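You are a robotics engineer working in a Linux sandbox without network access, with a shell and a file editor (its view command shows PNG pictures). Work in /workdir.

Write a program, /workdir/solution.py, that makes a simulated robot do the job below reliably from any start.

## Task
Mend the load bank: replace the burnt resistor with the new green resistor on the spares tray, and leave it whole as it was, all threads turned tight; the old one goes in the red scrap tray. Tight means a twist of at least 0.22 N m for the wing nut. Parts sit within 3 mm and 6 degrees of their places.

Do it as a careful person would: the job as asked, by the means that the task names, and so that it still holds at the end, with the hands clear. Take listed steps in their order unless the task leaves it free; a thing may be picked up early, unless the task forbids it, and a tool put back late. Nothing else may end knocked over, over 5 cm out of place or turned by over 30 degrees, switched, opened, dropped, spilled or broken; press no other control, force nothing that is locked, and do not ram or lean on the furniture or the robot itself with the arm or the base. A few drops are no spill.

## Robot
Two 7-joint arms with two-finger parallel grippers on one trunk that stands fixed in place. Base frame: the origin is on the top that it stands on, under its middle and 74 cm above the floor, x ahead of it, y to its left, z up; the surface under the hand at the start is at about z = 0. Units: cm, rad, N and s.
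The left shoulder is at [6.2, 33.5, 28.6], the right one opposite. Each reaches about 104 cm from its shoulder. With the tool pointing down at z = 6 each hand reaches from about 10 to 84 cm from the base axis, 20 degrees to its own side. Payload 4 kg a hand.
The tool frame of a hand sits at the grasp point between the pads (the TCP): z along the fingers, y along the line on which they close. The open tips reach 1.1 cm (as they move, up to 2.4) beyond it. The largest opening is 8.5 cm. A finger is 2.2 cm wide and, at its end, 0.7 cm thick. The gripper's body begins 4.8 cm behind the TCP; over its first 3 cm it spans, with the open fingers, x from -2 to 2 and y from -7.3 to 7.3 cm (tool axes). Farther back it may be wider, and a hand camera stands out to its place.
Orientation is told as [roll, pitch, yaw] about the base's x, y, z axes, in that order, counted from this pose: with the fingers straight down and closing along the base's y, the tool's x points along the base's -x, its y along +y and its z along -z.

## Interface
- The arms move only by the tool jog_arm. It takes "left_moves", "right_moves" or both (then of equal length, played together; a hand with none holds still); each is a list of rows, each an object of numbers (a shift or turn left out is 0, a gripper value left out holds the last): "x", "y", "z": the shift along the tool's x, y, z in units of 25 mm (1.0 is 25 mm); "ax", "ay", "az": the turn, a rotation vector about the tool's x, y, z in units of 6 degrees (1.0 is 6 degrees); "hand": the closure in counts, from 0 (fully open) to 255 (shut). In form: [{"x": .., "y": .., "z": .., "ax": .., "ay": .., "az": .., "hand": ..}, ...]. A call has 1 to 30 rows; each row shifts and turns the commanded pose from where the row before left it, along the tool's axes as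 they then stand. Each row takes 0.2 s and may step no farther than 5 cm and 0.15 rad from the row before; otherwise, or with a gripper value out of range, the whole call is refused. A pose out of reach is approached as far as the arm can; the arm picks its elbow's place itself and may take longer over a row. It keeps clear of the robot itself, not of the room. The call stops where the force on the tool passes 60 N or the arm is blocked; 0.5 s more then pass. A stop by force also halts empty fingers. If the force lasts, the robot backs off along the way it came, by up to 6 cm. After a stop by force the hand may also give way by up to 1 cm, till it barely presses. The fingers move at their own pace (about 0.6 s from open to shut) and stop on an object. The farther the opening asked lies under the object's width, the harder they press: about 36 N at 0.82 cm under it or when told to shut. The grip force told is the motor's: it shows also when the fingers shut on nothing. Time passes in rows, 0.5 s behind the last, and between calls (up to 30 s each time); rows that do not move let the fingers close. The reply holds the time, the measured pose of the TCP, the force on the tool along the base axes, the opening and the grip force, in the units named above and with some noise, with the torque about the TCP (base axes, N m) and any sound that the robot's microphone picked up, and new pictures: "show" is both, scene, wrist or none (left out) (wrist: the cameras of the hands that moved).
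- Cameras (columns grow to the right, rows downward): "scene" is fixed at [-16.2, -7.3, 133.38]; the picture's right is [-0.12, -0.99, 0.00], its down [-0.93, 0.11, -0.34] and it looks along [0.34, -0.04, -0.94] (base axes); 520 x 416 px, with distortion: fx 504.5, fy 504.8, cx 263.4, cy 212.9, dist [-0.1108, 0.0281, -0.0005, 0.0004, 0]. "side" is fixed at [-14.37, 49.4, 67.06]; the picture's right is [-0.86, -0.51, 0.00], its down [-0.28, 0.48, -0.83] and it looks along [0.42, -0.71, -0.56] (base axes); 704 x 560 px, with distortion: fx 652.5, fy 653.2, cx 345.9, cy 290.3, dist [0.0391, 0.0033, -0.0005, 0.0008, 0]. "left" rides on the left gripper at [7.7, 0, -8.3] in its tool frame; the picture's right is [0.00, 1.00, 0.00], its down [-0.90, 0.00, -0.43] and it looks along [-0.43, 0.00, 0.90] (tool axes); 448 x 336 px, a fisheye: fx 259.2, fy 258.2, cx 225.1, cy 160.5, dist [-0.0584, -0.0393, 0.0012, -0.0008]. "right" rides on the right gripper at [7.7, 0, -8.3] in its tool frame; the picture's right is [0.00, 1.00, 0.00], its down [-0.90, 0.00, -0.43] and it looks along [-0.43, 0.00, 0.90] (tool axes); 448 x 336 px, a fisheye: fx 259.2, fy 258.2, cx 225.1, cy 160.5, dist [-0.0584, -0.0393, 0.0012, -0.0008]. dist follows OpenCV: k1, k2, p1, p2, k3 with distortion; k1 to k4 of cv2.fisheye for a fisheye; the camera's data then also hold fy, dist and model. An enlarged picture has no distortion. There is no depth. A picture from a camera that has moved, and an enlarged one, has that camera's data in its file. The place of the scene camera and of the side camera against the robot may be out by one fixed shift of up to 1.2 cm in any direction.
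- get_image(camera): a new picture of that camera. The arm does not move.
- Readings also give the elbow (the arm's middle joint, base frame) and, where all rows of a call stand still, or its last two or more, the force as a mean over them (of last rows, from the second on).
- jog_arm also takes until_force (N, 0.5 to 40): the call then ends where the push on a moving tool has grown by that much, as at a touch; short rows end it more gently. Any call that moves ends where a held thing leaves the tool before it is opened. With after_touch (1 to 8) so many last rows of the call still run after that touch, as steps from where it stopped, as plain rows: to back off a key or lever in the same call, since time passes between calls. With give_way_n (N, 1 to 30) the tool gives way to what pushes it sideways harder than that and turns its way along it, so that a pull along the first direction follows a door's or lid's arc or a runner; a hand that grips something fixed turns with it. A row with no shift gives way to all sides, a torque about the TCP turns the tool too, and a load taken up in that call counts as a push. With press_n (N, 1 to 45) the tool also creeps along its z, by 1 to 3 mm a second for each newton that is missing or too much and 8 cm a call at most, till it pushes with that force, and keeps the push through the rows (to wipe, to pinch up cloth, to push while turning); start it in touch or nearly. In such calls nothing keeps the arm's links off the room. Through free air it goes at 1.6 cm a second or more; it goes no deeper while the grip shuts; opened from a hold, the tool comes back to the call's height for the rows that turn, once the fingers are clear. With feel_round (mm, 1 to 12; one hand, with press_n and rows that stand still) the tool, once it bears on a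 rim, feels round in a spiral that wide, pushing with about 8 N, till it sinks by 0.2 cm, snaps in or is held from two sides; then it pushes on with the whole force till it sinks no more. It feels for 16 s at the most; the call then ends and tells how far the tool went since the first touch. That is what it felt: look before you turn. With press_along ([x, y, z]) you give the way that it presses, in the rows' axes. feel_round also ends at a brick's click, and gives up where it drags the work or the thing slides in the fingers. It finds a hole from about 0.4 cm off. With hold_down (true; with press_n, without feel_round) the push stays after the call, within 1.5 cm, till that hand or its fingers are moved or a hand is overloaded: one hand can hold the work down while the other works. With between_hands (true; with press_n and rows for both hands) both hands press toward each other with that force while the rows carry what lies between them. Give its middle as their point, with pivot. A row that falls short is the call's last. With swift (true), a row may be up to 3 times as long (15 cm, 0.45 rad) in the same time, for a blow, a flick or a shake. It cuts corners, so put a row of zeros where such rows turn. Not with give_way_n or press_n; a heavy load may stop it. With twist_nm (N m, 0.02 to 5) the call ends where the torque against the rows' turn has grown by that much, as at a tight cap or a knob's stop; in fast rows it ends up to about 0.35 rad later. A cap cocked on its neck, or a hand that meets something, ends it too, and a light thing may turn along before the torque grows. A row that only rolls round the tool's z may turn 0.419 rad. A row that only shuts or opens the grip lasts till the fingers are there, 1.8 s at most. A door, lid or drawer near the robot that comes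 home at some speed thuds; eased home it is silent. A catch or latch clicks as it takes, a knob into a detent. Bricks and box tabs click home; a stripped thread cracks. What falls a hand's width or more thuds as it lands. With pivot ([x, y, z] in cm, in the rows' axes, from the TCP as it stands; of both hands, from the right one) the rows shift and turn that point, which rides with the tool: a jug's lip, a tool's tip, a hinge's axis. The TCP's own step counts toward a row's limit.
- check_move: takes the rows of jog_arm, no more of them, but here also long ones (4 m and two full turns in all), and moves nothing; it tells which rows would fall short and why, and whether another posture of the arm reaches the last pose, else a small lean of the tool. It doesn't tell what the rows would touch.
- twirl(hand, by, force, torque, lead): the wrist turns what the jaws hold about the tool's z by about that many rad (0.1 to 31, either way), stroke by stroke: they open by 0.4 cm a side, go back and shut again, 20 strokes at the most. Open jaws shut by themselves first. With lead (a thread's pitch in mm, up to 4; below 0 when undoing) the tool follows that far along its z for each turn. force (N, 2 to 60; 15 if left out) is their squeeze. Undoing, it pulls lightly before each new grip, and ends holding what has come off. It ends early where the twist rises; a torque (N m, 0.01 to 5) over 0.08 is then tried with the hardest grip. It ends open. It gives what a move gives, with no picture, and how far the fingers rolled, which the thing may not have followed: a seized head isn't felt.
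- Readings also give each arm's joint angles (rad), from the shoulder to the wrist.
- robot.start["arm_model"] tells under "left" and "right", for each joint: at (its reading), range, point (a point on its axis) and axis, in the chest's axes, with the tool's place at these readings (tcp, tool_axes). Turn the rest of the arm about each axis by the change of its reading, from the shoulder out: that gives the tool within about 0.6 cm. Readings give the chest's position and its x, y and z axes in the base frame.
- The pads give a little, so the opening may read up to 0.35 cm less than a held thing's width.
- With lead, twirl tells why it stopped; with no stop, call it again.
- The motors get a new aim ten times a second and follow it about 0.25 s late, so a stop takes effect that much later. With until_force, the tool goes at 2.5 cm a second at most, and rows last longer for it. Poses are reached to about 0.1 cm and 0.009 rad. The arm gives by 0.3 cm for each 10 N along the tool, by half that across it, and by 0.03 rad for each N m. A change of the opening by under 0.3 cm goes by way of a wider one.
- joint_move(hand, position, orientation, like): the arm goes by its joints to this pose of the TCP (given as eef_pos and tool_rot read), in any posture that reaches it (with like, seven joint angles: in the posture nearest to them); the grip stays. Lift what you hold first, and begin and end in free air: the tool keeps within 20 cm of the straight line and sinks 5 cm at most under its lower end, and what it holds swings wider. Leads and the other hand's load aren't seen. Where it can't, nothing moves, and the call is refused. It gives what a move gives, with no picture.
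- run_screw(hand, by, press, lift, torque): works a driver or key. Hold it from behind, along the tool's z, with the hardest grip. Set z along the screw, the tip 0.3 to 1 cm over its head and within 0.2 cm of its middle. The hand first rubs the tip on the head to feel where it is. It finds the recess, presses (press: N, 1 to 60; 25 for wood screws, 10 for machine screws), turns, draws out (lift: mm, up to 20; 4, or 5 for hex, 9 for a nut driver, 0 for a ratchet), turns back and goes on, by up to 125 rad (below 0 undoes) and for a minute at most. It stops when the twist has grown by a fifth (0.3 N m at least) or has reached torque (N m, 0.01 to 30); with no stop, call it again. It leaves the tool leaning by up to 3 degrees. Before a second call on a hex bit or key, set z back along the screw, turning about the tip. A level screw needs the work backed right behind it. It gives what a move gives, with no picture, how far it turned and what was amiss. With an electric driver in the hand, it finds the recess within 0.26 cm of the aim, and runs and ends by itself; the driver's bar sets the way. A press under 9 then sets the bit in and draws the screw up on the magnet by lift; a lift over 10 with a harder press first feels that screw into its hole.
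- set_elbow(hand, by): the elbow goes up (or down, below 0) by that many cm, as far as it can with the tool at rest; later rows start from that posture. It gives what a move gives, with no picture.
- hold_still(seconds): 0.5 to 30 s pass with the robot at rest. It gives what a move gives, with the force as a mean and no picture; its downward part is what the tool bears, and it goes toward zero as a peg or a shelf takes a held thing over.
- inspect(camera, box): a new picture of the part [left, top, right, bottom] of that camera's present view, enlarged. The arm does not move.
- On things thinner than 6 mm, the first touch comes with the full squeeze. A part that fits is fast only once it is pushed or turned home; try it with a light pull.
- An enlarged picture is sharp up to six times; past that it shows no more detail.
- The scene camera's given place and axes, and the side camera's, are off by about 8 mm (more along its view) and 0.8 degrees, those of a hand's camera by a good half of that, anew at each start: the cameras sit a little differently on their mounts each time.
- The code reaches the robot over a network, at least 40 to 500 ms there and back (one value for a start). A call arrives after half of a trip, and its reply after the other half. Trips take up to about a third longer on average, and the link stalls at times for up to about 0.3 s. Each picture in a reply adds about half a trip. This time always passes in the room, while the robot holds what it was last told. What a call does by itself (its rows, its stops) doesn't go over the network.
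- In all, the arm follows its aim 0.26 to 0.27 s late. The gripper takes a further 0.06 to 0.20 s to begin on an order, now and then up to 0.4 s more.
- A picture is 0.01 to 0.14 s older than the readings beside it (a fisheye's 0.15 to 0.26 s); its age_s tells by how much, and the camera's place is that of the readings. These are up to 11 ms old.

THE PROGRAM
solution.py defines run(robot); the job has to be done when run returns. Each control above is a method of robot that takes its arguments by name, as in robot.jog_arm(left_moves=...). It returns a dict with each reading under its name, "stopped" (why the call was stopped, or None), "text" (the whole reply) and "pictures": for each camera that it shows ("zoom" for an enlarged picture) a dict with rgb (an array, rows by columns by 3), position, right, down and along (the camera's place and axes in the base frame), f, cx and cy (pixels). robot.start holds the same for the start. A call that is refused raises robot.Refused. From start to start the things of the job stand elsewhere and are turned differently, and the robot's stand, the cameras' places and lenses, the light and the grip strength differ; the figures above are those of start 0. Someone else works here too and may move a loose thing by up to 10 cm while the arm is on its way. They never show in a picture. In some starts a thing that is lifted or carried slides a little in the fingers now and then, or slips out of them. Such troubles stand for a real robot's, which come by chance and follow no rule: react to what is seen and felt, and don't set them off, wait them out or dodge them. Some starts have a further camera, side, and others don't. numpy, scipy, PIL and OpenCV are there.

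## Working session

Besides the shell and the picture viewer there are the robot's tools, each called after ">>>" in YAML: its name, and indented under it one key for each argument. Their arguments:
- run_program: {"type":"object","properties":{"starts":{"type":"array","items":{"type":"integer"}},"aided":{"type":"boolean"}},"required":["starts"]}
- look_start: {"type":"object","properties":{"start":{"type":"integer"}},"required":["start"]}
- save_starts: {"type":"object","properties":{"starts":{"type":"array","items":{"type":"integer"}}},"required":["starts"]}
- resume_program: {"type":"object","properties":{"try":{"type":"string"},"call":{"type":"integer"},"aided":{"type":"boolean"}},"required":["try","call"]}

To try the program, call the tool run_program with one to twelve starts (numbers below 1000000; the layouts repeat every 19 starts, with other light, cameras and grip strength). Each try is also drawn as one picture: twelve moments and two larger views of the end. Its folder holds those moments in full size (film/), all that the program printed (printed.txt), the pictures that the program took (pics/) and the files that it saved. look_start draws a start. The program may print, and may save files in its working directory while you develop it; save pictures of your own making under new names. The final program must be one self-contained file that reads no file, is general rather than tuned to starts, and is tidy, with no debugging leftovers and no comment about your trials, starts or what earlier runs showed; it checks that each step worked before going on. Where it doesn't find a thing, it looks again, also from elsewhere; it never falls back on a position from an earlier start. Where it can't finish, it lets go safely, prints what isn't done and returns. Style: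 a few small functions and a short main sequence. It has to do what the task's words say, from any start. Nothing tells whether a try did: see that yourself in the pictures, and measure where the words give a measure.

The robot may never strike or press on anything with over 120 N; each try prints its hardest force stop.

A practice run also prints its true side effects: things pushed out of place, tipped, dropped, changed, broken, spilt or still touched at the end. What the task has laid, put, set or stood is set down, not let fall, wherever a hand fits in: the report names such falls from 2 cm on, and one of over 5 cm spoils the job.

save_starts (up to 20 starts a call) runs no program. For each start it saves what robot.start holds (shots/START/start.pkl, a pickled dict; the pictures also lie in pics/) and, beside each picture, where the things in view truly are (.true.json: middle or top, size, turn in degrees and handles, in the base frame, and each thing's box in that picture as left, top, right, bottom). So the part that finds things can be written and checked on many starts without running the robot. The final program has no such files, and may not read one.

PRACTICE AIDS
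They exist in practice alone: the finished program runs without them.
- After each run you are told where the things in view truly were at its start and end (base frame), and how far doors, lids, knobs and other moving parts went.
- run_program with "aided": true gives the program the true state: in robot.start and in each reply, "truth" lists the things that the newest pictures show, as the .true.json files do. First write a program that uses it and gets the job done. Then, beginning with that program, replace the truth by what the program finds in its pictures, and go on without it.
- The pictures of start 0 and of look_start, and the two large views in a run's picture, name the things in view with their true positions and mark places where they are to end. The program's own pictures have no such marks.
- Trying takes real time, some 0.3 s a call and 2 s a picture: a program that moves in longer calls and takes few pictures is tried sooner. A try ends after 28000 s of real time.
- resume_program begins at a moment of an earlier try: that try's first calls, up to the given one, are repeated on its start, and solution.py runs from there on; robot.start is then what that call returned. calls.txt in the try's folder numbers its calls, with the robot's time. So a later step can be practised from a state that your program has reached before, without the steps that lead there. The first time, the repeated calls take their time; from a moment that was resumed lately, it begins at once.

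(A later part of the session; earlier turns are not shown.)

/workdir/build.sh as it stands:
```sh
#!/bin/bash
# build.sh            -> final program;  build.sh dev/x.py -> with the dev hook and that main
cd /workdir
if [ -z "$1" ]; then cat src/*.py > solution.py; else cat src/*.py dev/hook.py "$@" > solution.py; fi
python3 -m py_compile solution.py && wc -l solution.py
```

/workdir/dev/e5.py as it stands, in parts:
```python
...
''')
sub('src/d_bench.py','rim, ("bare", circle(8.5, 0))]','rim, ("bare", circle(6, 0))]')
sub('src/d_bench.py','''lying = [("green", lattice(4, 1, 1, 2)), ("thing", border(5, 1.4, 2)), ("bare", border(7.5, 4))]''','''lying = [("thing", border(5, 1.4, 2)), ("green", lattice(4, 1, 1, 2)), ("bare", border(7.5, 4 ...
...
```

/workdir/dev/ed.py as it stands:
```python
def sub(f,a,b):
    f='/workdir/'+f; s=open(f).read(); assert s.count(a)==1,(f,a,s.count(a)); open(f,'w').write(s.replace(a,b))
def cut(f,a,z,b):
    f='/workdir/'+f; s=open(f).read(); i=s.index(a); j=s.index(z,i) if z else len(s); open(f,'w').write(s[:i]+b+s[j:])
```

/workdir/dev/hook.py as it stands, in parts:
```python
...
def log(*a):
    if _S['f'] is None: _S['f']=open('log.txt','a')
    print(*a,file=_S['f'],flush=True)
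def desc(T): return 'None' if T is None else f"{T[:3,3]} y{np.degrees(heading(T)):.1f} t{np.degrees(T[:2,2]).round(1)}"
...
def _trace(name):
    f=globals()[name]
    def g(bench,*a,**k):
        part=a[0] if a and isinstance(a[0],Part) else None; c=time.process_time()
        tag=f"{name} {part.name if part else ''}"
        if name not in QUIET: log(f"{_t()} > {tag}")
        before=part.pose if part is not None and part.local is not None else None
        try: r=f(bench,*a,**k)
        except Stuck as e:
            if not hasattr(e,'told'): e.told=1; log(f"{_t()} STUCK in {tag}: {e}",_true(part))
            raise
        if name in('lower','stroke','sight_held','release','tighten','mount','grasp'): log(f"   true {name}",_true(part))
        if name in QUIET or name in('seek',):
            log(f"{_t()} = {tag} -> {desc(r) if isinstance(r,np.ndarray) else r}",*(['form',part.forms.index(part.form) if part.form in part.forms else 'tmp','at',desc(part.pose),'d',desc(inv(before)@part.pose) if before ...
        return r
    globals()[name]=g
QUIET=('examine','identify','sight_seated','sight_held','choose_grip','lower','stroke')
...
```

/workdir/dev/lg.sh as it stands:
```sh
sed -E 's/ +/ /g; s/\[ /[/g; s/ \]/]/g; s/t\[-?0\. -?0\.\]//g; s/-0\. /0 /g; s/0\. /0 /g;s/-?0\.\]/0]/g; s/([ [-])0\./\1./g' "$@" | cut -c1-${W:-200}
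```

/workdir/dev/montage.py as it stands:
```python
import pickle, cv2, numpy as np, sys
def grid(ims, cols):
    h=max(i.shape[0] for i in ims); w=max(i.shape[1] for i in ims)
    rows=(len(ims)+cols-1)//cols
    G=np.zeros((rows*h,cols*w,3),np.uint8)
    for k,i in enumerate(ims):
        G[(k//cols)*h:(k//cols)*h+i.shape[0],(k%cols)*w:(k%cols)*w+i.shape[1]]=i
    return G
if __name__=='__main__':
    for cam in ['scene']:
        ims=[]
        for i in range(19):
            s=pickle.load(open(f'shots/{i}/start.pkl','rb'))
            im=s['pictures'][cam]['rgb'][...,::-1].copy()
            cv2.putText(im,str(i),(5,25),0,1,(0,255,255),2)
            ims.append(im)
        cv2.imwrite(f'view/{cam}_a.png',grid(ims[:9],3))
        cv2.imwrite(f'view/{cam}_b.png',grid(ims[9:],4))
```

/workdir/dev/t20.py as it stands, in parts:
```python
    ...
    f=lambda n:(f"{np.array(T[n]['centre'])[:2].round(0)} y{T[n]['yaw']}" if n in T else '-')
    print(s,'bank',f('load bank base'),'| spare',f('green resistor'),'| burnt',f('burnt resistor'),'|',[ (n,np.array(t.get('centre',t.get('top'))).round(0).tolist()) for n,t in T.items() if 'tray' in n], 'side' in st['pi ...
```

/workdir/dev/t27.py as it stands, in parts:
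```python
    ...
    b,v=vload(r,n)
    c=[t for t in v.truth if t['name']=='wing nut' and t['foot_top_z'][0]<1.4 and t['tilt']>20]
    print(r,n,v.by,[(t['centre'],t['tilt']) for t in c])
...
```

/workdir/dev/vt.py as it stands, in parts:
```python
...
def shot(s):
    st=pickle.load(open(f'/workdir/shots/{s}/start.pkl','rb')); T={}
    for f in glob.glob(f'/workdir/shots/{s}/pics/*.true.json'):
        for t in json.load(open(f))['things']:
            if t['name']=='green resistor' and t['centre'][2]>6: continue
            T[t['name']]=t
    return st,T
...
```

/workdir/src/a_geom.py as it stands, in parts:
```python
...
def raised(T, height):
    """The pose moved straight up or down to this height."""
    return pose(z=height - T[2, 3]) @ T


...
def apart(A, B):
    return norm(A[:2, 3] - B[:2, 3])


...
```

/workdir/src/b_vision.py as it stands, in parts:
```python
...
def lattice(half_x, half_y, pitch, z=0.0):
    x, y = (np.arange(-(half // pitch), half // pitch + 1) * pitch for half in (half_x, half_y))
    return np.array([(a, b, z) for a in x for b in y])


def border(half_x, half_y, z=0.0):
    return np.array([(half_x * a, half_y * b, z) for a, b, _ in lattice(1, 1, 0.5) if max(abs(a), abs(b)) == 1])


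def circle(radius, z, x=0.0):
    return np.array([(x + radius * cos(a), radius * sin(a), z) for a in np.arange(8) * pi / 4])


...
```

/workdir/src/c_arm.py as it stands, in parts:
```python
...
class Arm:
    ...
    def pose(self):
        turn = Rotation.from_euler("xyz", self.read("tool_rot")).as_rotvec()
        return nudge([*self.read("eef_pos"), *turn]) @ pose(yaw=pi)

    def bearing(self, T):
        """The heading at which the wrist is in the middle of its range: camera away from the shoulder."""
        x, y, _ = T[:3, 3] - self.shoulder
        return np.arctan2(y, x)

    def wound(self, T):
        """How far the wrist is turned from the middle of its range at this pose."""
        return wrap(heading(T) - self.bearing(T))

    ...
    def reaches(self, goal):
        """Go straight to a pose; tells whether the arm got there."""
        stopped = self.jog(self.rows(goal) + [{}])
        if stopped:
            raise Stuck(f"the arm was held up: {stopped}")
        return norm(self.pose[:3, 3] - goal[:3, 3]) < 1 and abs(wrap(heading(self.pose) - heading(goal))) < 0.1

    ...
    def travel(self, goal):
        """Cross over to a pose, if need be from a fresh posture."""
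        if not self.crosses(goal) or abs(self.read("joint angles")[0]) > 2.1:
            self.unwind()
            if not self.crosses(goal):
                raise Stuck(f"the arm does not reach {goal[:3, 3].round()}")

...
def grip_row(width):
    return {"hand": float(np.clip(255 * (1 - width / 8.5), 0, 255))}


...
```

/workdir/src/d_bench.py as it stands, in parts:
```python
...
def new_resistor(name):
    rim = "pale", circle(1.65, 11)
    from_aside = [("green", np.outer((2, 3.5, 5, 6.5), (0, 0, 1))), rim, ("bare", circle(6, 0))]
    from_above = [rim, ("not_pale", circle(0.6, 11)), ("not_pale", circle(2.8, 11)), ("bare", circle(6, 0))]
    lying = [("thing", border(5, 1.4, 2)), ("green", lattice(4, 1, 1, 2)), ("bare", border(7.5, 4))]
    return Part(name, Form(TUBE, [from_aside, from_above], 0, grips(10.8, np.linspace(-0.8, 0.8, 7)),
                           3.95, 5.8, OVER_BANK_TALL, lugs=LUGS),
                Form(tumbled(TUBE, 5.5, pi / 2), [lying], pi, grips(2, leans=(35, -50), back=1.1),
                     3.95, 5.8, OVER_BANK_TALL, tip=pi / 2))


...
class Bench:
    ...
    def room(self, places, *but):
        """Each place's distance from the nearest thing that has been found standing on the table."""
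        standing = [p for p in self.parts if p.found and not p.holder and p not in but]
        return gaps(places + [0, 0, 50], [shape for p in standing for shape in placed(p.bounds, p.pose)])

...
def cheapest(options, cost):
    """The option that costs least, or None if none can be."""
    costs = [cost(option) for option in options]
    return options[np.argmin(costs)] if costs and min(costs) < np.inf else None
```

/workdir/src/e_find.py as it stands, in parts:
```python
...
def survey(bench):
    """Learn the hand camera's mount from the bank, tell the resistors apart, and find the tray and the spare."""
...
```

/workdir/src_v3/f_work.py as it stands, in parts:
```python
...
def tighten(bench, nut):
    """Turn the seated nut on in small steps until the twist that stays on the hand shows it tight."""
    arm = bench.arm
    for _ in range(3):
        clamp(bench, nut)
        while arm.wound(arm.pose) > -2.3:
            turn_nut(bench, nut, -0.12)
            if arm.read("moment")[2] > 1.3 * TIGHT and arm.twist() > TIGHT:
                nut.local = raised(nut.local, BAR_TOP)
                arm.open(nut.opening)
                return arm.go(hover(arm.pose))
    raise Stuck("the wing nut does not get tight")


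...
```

```bash
cd /workdir && python3 - <<'E'
import sys; sys.path.insert(0,'dev')
from ed import *
sub('src/d_bench.py','''    lying = [("thing", border(5, 1.4, 2)), ("green", lattice(4, 1, 1, 2)), ("bare", border(7.5, 4))]
''','''    ends = np.vstack([circle(0.7, 2, x) for x in (-3.3, 3.3)])
    lying = [("thing", border(5, 1.4, 2)), ("green", ends), ("bare", border(7.5, 4))]
''')
E
grep -E "^[0-9.]+ > (set_aside|scrap|install|screw_on|tighten|survey|seek|recover|withdraw)|STUCK|twist |FR" runs/020_start83/log.txt | W=110 bash dev/lg.sh | awk '{printf "%s | ", $0} END {print ""}' | cut -c1-2500; echo; for s in 94 83 92 85; do grep -E "fit v.* recognise" runs/020_start$s/log.txt | awk '{print $2,$4,$6}' | sort -k1,1 -k3,3r | awk '!s[$1]++{print $2,$3}' | sort | awk '{a[$1]=a[$1]" "$2} END{for(k in a) print k,a[k]}' | cut -c1-150; echo; done
```

```text
0.0 > survey  | 61.2 > seek scrap tray | 99.8 > seek new resistor | 135.1 > set_aside wing nut | 335.4 > set_aside wing nut | 522.5 > set_aside clamp bar | 581.5 > set_aside ceramic bush | 642.9 > scrap burnt resistor | 715.7 > install new resistor | 784.7 > install ceramic bush |  FR ["right joints allow a turn about the tool's z of: [2.269, -3.84]", 'the right tool went since the first t | 859.7 > install clamp bar | 921.2 > screw_on wing nut |  FR ["right joints allow a turn about the tool's z of: [2.967, -3.142]", 'the right tool went since the first  | 1110.3 > tighten wing nut |  twist .143 wound -62.2 |  twist .175 wound -68.9 |  twist .222 wound -75.7 |  twist .243 wound -82.6 |  twist .312 wound -89.0 | 1184.5 > screw_on wing nut | 1367.7 > tighten wing nut |  twist .155 wound -114.8 |  twist .210 wound 41.6 |  twist .213 wound 35.1 |  twist .245 wound 28.1 |  twist .380 wound 21.3 | 1481.8 > tighten wing nut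 |  twist .370 wound -91.6 | 1521.6 > withdraw  | 

n22  0.71 0.83
n33  0.59 0.63 0.70 0.73 0.75
n25  0.77 0.80
n2  0.74 0.77 0.80 0.90
n3  0.83 0.84 0.88 0.89 0.90 0.95
n18  0.69
n28  0.70 0.81
n5  0.68 0.69 0.72 0.72 0.73 0.73 0.79 0.79 0.80 0.81 0.83 0.84 0.84 0.87
n38  0.58 0.62 0.63 0.64 0.68 0.69 0.80

n22  0.60 0.76
n33  0.61 0.71 0.75 0.78 0.80
n25  0.80 0.80
n2  0.80 0.81 0.82 0.91
n3  0.85 0.88 0.89 0.89 0.94 0.95
n18  0.83
n28  0.72 0.80
n5  0.69 0.70 0.71 0.72 0.73 0.77 0.78 0.81 0.82 0.83 0.83 0.85 0.88 0.91
n38  0.53 0.62 0.63 0.64 0.74 0.76 0.80

n22  0.76 0.77
n33  0.60 0.65 0.72 0.73 0.77
n25  0.72 0.79
n2  0.81 0.88 0.96 1.00
n3  0.83 0.83 0.85 0.86 0.90 0.97
n18  0.72
n28  0.69 0.84
n5  0.65 0.69 0.71 0.74 0.74 0.74 0.75 0.78 0.82 0.85 0.85 0.86 0.88 0.90
n38  0.54 0.58 0.60 0.62 0.65 0.70 0.77

n22  0.70 0.73
n33  0.62 0.63 0.65 0.70 0.74
n25  0.69 0.73
n2  0.78 0.88 0.88 0.90
n3  0.84 0.86 0.88 0.88 0.90 0.96
n18  0.81
n28  0.65 0.73
n5  0.68 0.74 0.75 0.75 0.78 0.79 0.80 0.81 0.81 0.83 0.86 0.88 0.88 0.88
n38  0.49 0.55 0.56 0.66 0.69 0.69 0.70
```

```bash
cd /workdir && awk '/> screw_on/{c++} c==2' runs/020_start83/log.txt | grep -v "   fit\|true " | W=150 bash dev/lg.sh | awk 'NR<48 || NR>92' | head -110
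```

```text
1184.5 > screw_on wing nut
1184.5 > grasp wing nut
 1186.4 rjog1 [18.75 -9.04 22.98] y-28.5 t[-.1 .2] F=[0 .3 -.5] Mz=0.0 w=4.67 
1186.4 = choose_grip wing nut -> [0 0 2.6] y0.0  form 0 at [28.13 -18.01 0] y34.3  d [0 0 0] y-.0  cpu .1
 1189.8 rjog9 [28.08 -18.17 23.03] y34.2 t[.3 0] F=[.3 -.4 -.7] Mz=-.03 w=4.67 
 unwind from [2.5 .07 2.04 2.15 -.07 1.02 .17]
 1192.1 rjog4 [28.09 -17.93 33.02] y34.3 t[.1 -.3] F=[0 .1 -.9] Mz=0.0 w=4.67 
 1203.0 unwound [.85 -.02 .26 1.81 0 1.35 0] [30.89 -16.27 32.96] y34.0 t[.1 -.1]
 1205.2 rjog4 [28.24 -18.17 23.03] y34.2 t[-.3 .2] F=[.3 .3 .3] Mz=0.0 w=4.67 
1205.2 = examine wing nut -> True form 0 at [28.14 -18.02 0] y34.4  d [.01 -.01 0] y0.1  cpu .9
 1218.8 rjog41 {'until_force': 4.0} [28.02 -17.81 2.54] y34.6 t[-.1 -.2] F=[.5 .5 -.5] Mz=-.01 w=4.67 
 1224.6 settle 5.8s miss [.01 0 -.01] F=[-.6 0 .1]
 1226.8 rjog1 [28.13 -18.01 2.57] y34.1 t[.2 0] F=[.7 -.6 .3] Mz=-.02 w=1.42 
1226.8 > lift wing nut
 1229.5 rjog6 {'until_force': 7} [28.18 -18.02 5.12] y34.1 t[.1 -.1] F=[.6 -1. -1.1] Mz=-.03 w=1.42 
1229.5 > mount wing nut
 1232.3 rjog6 [28.08 -18.03 22.11] y34.1 t[.2 0] F=[-.3 .7 -.2] Mz=-.01 w=1.42 
 1235.0 rjog6 [10.19 -18.41 21.83] y59.3 t[.1 .1] F=[-.1 .7 -.5] Mz=0.02 w=1.42 
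1235.0 = examine load bank -> True form 0 at [16.69 -12.84 0] y-121.1  d [.01 .09 0] y-.6  cpu 1.2
1235.0 = sight_held wing nut -> True form 0 at [10.3 -18.53 19.26] y59.5 t[.2 .7] d [-.05 -.13 0] y-.0 t[.7 .1] local [-.04 -.15 -2.57] y0.2 t[.5 .2] 
 1241.6 rjog3 [14.53 -16.25 20.01] y58.7 t[-.1 -.4] F=[-.1 -.6 -.3] Mz=0.06 w=1.42 
 1243.5 settle 1.9s miss [.01 -.02 .05] F=[-.2 0 -.3]
 1247.4 rjog15 {'until_force': 4.0} [14.47 -16.41 18.65] y58.2 t[-.1 -.6] F=[-.2 -.1 .4] Mz=0.02 w=1.42 stopped in row 12 (right hand): the force on t
1247.4 = lower wing nut -> True form 0 at [14.58 -16.49 16.08] y58.4 t[0 -.1] d [-.16 -.02 -1.36] y-.5 t[-.2 -.2] local [-.04 -.15 -2.57] y0.2 t[.5 .2
1247.4 > run_down wing nut
 1250.5 rjog5 {'twist_nm': .18} [14.47 -16.36 18.62] y-51.7 t[-.2 -.9] F=[-.4 3.1 -.6] Mz=0.01 w=1.42 
 1252.6 rjog1 [14.47 -16.45 18.62] y-51.6 t[-.2 -.6] F=[.2 -.3 .4] Mz=0.02 w=4.61 
1252.6 = choose_grip wing nut -> [0 0 2.6] y180.0  form 0 at [14.52 -16.43 16.07] y-51.7  d [0 0 0] y0.0  local [4.2 0 16.07] y69.5  cpu .0
1252.6 = examine load bank -> True form 0 at [16.62 -12.75 0] y-120.6  d [-.04 -.11 0] y0.6  cpu 1.7
1252.6 = sight_seated wing nut -> True form 0 at [14.48 -16.37 16.07] y-50.7  d [0 0 0] y0.4  local [4.2 0 16.07] y69.9  cpu 1.1
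 1264.4 rjog23 {'until_force': 4.0} [14.4 -16.43 18.67] y129.8 t[-.2 .2] F=[-.3 -.3 .3] Mz=0.01 w=4.61 
 1266.4 settle 2.0s miss [-.04 -.03 -.02] F=[.8 -.4 .2]
 1270.4 rjog8 {'twist_nm': .18} [14.46 -16.35 18.56] y-27.2 t[.4 -.4] F=[-.1 0 -.2] Mz=0.01 w=1.92 
1270.4 = stroke wing nut -> False form 0 at [14.48 -16.37 16.03] y7.2  d [0 0 -.04] y57.9  local [4.2 0 16.03] y127.7  cpu .0
 1274.7 rjog9 [14.49 -16.43 18.47] y153.5 t[.2 -.3] F=[-1.1 .4 0] Mz=-.03 w=4.59 
 1279.1 rjog9 {'twist_nm': .18} [14.48 -16.36 18.42] y-28.2 t[.3 0] F=[-.3 -.1 .7] Mz=0.03 w=1.95 
1279.1 = stroke wing nut -> False form 0 at [14.48 -16.37 15.98] y6.2  d [0 0 -.05] y-1.0  local [4.2 0 15.98] y126.8  cpu .0
 1283.3 rjog9 [14.46 -16.32 18.5] y152.6 t[.3 0] F=[.8 .1 -.3] Mz=0.0 w=4.58 
 1287.7 rjog9 {'twist_nm': .18} [14.51 -16.33 18.42] y-27.3 t[.1 -.1] F=[.6 -.1 -.6] Mz=0.02 w=1.92 
1287.7 = stroke wing nut -> False form 0 at [14.48 -16.37 15.93] y7.1  d [0 0 -.05] y0.9  local [4.2 0 15.93] y127.6  cpu .0
 1292.2 rjog9 [14.47 -16.4 18.33] y153.2 t[.3 -.3] F=[-.7 -.3 .1] Mz=0.0 w=4.61 
 1296.4 rjog9 {'twist_nm': .18} [14.47 -16.34 18.33] y-27.8 t[.3 0] F=[.1 .3 -.1] Mz=0.02 w=1.97 
1296.4 = stroke wing nut -> False form 0 at [14.48 -16.37 15.88] y6.6  d [0 0 -.05] y-.5  local [4.2 0 15.88] y127.1  cpu .0
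 1300.7 rjog9 [14.47 -16.36 18.29] y152.7 t[.3 -.3] F=[.6 0 .3] Mz=0.0 w=4.62 
 1305.5 rjog9 {'twist_nm': .18} [14.49 -16.35 18.27] y-27.1 t[.2 -.2] F=[0 .1 0] Mz=0.01 w=1.96 
1305.5 = stroke wing nut -> False form 0 at [14.48 -16.37 15.83] y7.3  d [0 0 -.05] y0.7  local [4.2 0 15.83] y127.9  cpu .0
 1309.8 rjog9 [14.49 -16.4 18.26] y153.1 t[.3 -.3] F=[0 .4 .1] Mz=0.01 w=4.63 
1415.7 = choose_grip wing nut -> [0 0 2.6] y180.0  form 0 at [14.53 -16.36 15.47] y-72.7  d [0 0 0] y-.0  local [4.2 0 15.47] y47.0  cpu .0
1415.7 = examine load bank -> True form 0 at [16.65 -12.74 0] y-120.7  d [0 .05 0] y-1.1  cpu 2.4
1415.7 = sight_seated wing nut -> True form 0 at [14.5 -16.35 15.47] y-48.6  d [0 0 0] y25.2  local [4.2 0 15.47] y72.1  cpu .9
 1428.7 rjog26 {'until_force': 4.0} [14.63 -16.3 18.11] y131.6 t[0 -.2] F=[-.2 .9 0] Mz=0.02 w=4.61 
 1430.7 settle 2.0s miss [0 .01 -.02] F=[.3 .1 -.9]
 1433.1 rjog2 [14.51 -16.34 18.04] y131.4 t[.1 -.2] F=[-1.6 .8 6.3] Mz=0.05 w=1.41 
 1440.2 rjog1 [14.47 -16.29 17.96] y104.7 t[-.2 -.2] F=[2.3 -.5 3.6] Mz=0.41 w=1.3 
 twist .210 wound 41.6
 1450.1 rjog1 [14.48 -16.31 17.95] y98.1 t[-.3 -.3] F=[3.2 .7 2.9] Mz=0.39 w=1.3 
 twist .213 wound 35.1
 1459.8 rjog1 [14.5 -16.31 17.93] y91.1 t[-.2 -.2] F=[.4 1.1 4.] Mz=0.54 w=1.3 
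 twist .245 wound 28.1
 1469.6 rjog1 [14.5 -16.32 17.92] y84.3 t[-.1 -.1] F=[1.7 1.3 2.2] Mz=0.43 w=1.36 
 twist .380 wound 21.3
 1479.8 rjog1 [14.45 -16.39 17.81] y83.0 t[.2 0] F=[-.1 .1 -.6] Mz=0.03 w=4.61 
 1481.8 rjog3 [14.46 -16.39 23.09] y83.0 t[.2 -.1] F=[-.3 .8 .3] Mz=0.01 w=4.61 
1481.8 > tighten wing nut
1481.8 > clamp wing nut
 1483.6 rjog1 [14.46 -16.39 23.09] y83.0 t[.2 0] F=[-.3 .1 -.1] Mz=-.01 w=4.61 
1483.6 = choose_grip wing nut -> [0 0 2.6] y0.0  form 0 at [18.79 -9.12 15.5] y-27.1  d [0 0 0] y-.0  local [-4.2 0 15.5] y93.6  cpu .0
 1488.2 rjog15 [18.78 -9.16 22.91] y-27.3 t[-.5 .1] F=[.1 -.3 -.4] Mz=0.03 w=4.61 
1488.2 = examine load bank -> True form 0 at [16.56 -12.8 0] y-120.9  d [.1 -.04 0] y-.2  cpu 1.9
1488.2 = sight_seated wing nut -> True form 0 at [18.72 -9.19 15.5] y-3.9  d [0 0 0] y23.4  local [-4.2 0 15.5] y117.0  cpu 1.0
 1497.4 rjog10 {'until_force': 4.0} [18.6 -9.16 18.13] y-3.8 t[.4 .2] F=[0 .4 .4] Mz=0.01 w=4.61 
 1499.4 settle 2.0s miss [-.03 .03 .02] F=[.1 -.2 -.5]
 1501.7 rjog2 [18.73 -9.11 18.12] y-3.8 t[-.1 -.4] F=[-2.4 2. 8.5] Mz=0.01 w=1.37 
 1508.5 rjog1 [18.75 -9.08 18.04] y-29.7 t[.1 -.2] F=[-.5 1.9 5.3] Mz=0.74 w=1.38 
 twist .370 wound -91.6
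 1519.4 rjog1 [18.77 -9.12 17.98] y-30.3 t[.1 -.2] F=[.2 -.5 -.6] Mz=0.01 w=4.65 
 1521.6 rjog3 [18.71 -9.07 22.85] y-31.3 t[.1 -.3] F=[-.7 -.4 .3] Mz=-.01 w=4.65 
1521.6 > withdraw 
 1523.5 rjog1 [18.72 -9.07 22.84] y-31.3 t[.1 -.2] F=[.2 .3 -.7] Mz=0.01 w=5.83 
 1529.1 rjog3 {'until_force': 15} [18.68 -9.18 32.98] y-31.3 t[.1 -.3] F=[.2 0 -.9] Mz=0.02 w=5.83 
END 1529.1 real 3394 cpu 186
```

```bash
cd /workdir && grep -h -i -o "\['[^]]*\(sound\|hear\)[^]]*\]" runs/020_*/log.txt runs/017_*/log.txt | sort | uniq -c; for r in runs/020_start{94,83,92,85}; do awk '/> tighten/{on=1; printf "\n T: "} /> (screw_on|withdraw)/{on=0} on&&/rjog1 .*Mz=0\.[1-9]/{match($0,/Mz=[0-9.]+/); printf "%s ", substr($0,RSTART+3,RLENGTH-3)} on&&/twist 0/{printf "(%s) ", $2} on&&/= sight_seated/{match($0,/\] y[-0-9.]+/); printf "[nut %s] ", substr($0,RSTART+3,RLENGTH-3)} /true tighten/{match($0,/y[-0-9.]+/); printf "true %s", substr($0,RSTART+1,RLENGTH-1)}' $r/log.txt; echo; done; grep -h "FR" runs/020_*/log.txt | cut -c70-260
```

```text
      1 ['heard: thud']

 T: [nut 41.7] 0.26 0.26 0.38 (0.125) 0.32 0.49 (0.168) 0.51 (0.318) true 4.0
 T: [nut 34.3] 0.15 0.11 0.14 0.15 0.24 0.31 0.35 0.38 (0.110) 0.37 (0.095) 0.24 0.41 (0.105) 0.43 (0.230) 0.46 (0.223) 0.42 (0.235) 0.41 (0.227) [nut -65.9] 0.43 (0.320) true -70.0
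 T: [nut 3.9] 0.58 (0.352) true 1.0

 T: [nut 33.5] 0.28 0.38 (0.143) 0.42 (0.175) 0.49 (0.222) 0.59 (0.243) 0.65 (0.312) true 176.0
 T: [nut 29.7] 0.21 0.14 0.24 0.25 0.24 0.27 0.31 0.36 0.4 (0.155) 0.35 0.36 0.36 [nut -48.6] 0.41 (0.210) 0.39 (0.213) 0.54 (0.245) 0.43 (0.380) true 107.0
 T: [nut -3.9] 0.74 (0.370) true 173.0

 T: [nut 4.1] 0.27 0.23 0.3 0.44 (0.163) 0.54 (0.227) 0.57 (0.250) 0.58 (0.328) true 140.0
 T: [nut 162.3] 0.22 0.22 0.21 0.33 [nut -41.8] 0.12 0.32 0.33 0.39 (0.193) 0.43 (0.155) 0.45 (0.175) 0.41 (0.175) 0.47 (0.210) 0.37 (0.223) 0.33 0.44 (0.312) true 73.0
 T: [nut -40.0] 0.65 (0.440) true 138.0

 T: [nut 83.8] 0.3 0.3 0.32 0.37 (0.170) 0.49 (0.213) 0.55 (0.268) 0.58 (0.305) true 39.0
 T: [nut -8.8] 0.19 0.13 0.2 0.25 0.26 0.27 0.38 (0.175) 0.36 [nut -68.0] 0.38 (0.145) 0.32 0.25 0.49 (0.215) 0.45 (0.155) 0.47 (0.175) 0.56 (0.195) 0.56 (0.230) 0.6 (0.237) 0.65 (0.280) 0.69 (0.325) true -140.0
 T: [nut 39.2] 0.74 (0.425) true 36.0
4]", 'the right tool went since the first touch: [-0.13, -0.08, 0.02]', 'stopped in row 2 (right hand): it sank and bears again, or is held from two sides; the commanded pose is now the measu
42]", 'the right tool went since the first touch: [0.02, -0.11, -0.55]', 'stopped in row 2 (right hand): it sank and bears again, or is held from two sides; the commanded pose is now the meas
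91]", 'the right tool went since the first touch: [-0.13, 0.09, 0.02]', 'stopped in row 2 (right hand): it sank and bears again, or is held from two sides; the commanded pose is now the measu
4]", 'the right tool went since the first touch: [-0.04, -0.11, -0.54]', 'stopped in row 2 (right hand): it sank and bears again, or is held from two sides; the commanded pose is now the meas
12]", 'the right tool went since the first touch: [-0.07, 0.04, -0.52]', 'stopped in row 2 (right hand): it sank and bears again, or is held from two sides; the commanded pose is now the meas
```

```bash
cd /workdir && sed -i 's/turn_nut(bench, nut, -0.12)/turn_nut(bench, nut, -0.1)/' src/f_work.py && sed -i 's/^    globals()\[name\]=g$/    g.__name__=name; globals()[name]=g/' dev/hook.py && cat > dev/drops.py <<'E'
import os, re, resource
_N=int((re.findall(r'start(\d+)',os.getcwd()) or [0])[-1])
PLAN={  # start: [(part index, which holding (0 = first), lean in degrees)]
 95:[(3,0,50),(5,0,55),(9,0,40)], 96:[(9,0,45),(4,1,50)], 97:[(4,0,55),(7,0,45),(5,1,50)], 98:[(2,0,50),(5,0,50),(3,1,55)], 99:[(3,0,45),(4,0,50),(9,0,45)]}
PLAN.update(globals().get('EXTRA',{}))
_todo=list(PLAN.get(_N,[])); _stage=[0]
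_sh0=sight_held
def sight_held(bench,part):
    i=bench.parts.index(part); stage=int(bench.burnt.holder is None and i not in(7,9)); hit=[p for p in _todo if p[0]==i and p[1]==stage]
    if hit and not part.tip:
        _todo.remove(hit[0]); a=bench.arm; keep=a.pose
        T=cheapest([pose(*p) for p in bench.mat[::3]],lambda T: abs(apart(T,bench.bank.pose)-20)-2*min(bench.room(T[None,:3,3])[0],12)-2*min(norm(bench.clutter[:,:2]-T[:2,3],axis=1).min(),12)+abs(norm(T[:2,3]-a.shoulder[:2])-40)/2+(100 if T[0,3]<18 else 0))
        G=pose(*T[:2,3],part.carry,a.bearing(T)+np.clip(a.wound(keep),-.3,.3)); a.travel(G)
        a.reaches(raised(G,16 if part.lugs else 8)@pose(pitch=np.radians(-hit[0][2])))
        bench.robot.jog_arm(right_moves=[grip_row(part.width+1.5),{},{}]); a.reply=bench.robot.jog_arm(right_moves=[{}]); hold,a.hold=a.hold,0
        a.reaches(G); a.reply=bench.robot.jog_arm(right_moves=[grip_row(part.width-1)]); a.hold=hold
        name=part.name.replace('new','green'); c=[t for t in bench.robot.get_image(camera='right')['truth'] if t['name']==name and t['foot_top_z'][0]<1.25]
        log('DROPPED',part.name,desc(G),[(t['centre'],t['yaw'],t['tilt']) for t in c])
        a.jog([{}])
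    return _sh0(bench,part)
_run1=run
def run(robot):
    log('START',_N,_todo); _run1(robot); log('MEM',resource.getrusage(0).ru_maxrss//1024)
E
./build.sh dev/drops.py; OMP_NUM_THREADS=1 python3 -c "
import solution as s
print(s._N, s.survey.__name__)"; grep -c . runs/020_start83/calls.txt
```

```text
1405 solution.py
0 survey
484
```

```bash
cd /workdir && python3 - <<'E'
import sys; sys.path.insert(0,'dev')
from vt import *
from ed import *
L={}
for s in range(19):
    a=shot(s)[1]['load bank base']; b=shot(s+19)[1]['load bank base']; L[s]=a['centre'][:2]; print(s,a['centre'][:2],b['centre'][:2],end=' | ')
cut('dev/drops.py','_N=int','_sh0=',f'''LAYOUTS={L}
PLAN={{4:[(3,0,50),(5,0,55),(9,0,40)], 5:[(9,0,45),(4,1,50),(2,0,50)], 6:[(4,0,55),(7,0,45),(5,1,50)], 8:[(5,0,50),(3,1,55),(9,0,45)]}}
_todo=[]
''')
sub('dev/drops.py',"    log('START',_N,_todo);","""    c=[t for t in robot.start['truth'] if t['name']=='load bank base'][0]['centre'][:2]; _N=min(LAYOUTS,key=lambda k:norm(np.subtract(LAYOUTS[k],c))); _todo.extend(PLAN.get(_N,[]))
    log('START',_N,_todo,os.getcwd());""")
E
./build.sh dev/drops.py
```

```text
0 [27.6, -13.7] [27.6, -13.7] | 1 [22.8, -11.7] [22.8, -11.7] | 2 [16.3, -12.6] [16.3, -12.6] | 3 [31.2, -13.8] [31.2, -13.8] | 4 [28.2, -17.2] [28.2, -17.2] | 5 [26.8, -5.0] [26.8, -5.0] | 6 [23.9, -12.3] [23.9, -12.3] | 7 [16.6, -12.6] [16.6, -12.6] | 8 [20.8, -7.6] [20.8, -7.6] | 9 [22.7, -11.1] [22.7, -11.1] | 10 [25.0, -9.9] [25.0, -9.9] | 11 [21.2, -14.3] [21.2, -14.3] | 12 [53.7, -59.7] [53.7, -59.7] | 13 [24.4, 4.8] [24.4, 4.8] | 14 [16.3, -12.8] [16.3, -12.8] | 15 [13.4, -6.8] [13.4, -6.8] | 16 [16.8, -13.8] [16.8, -13.8] | 17 [30.6, -6.5] [30.6, -6.5] | 18 [19.4, -16.3] [19.4, -16.3] | 1404 solution.py
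```

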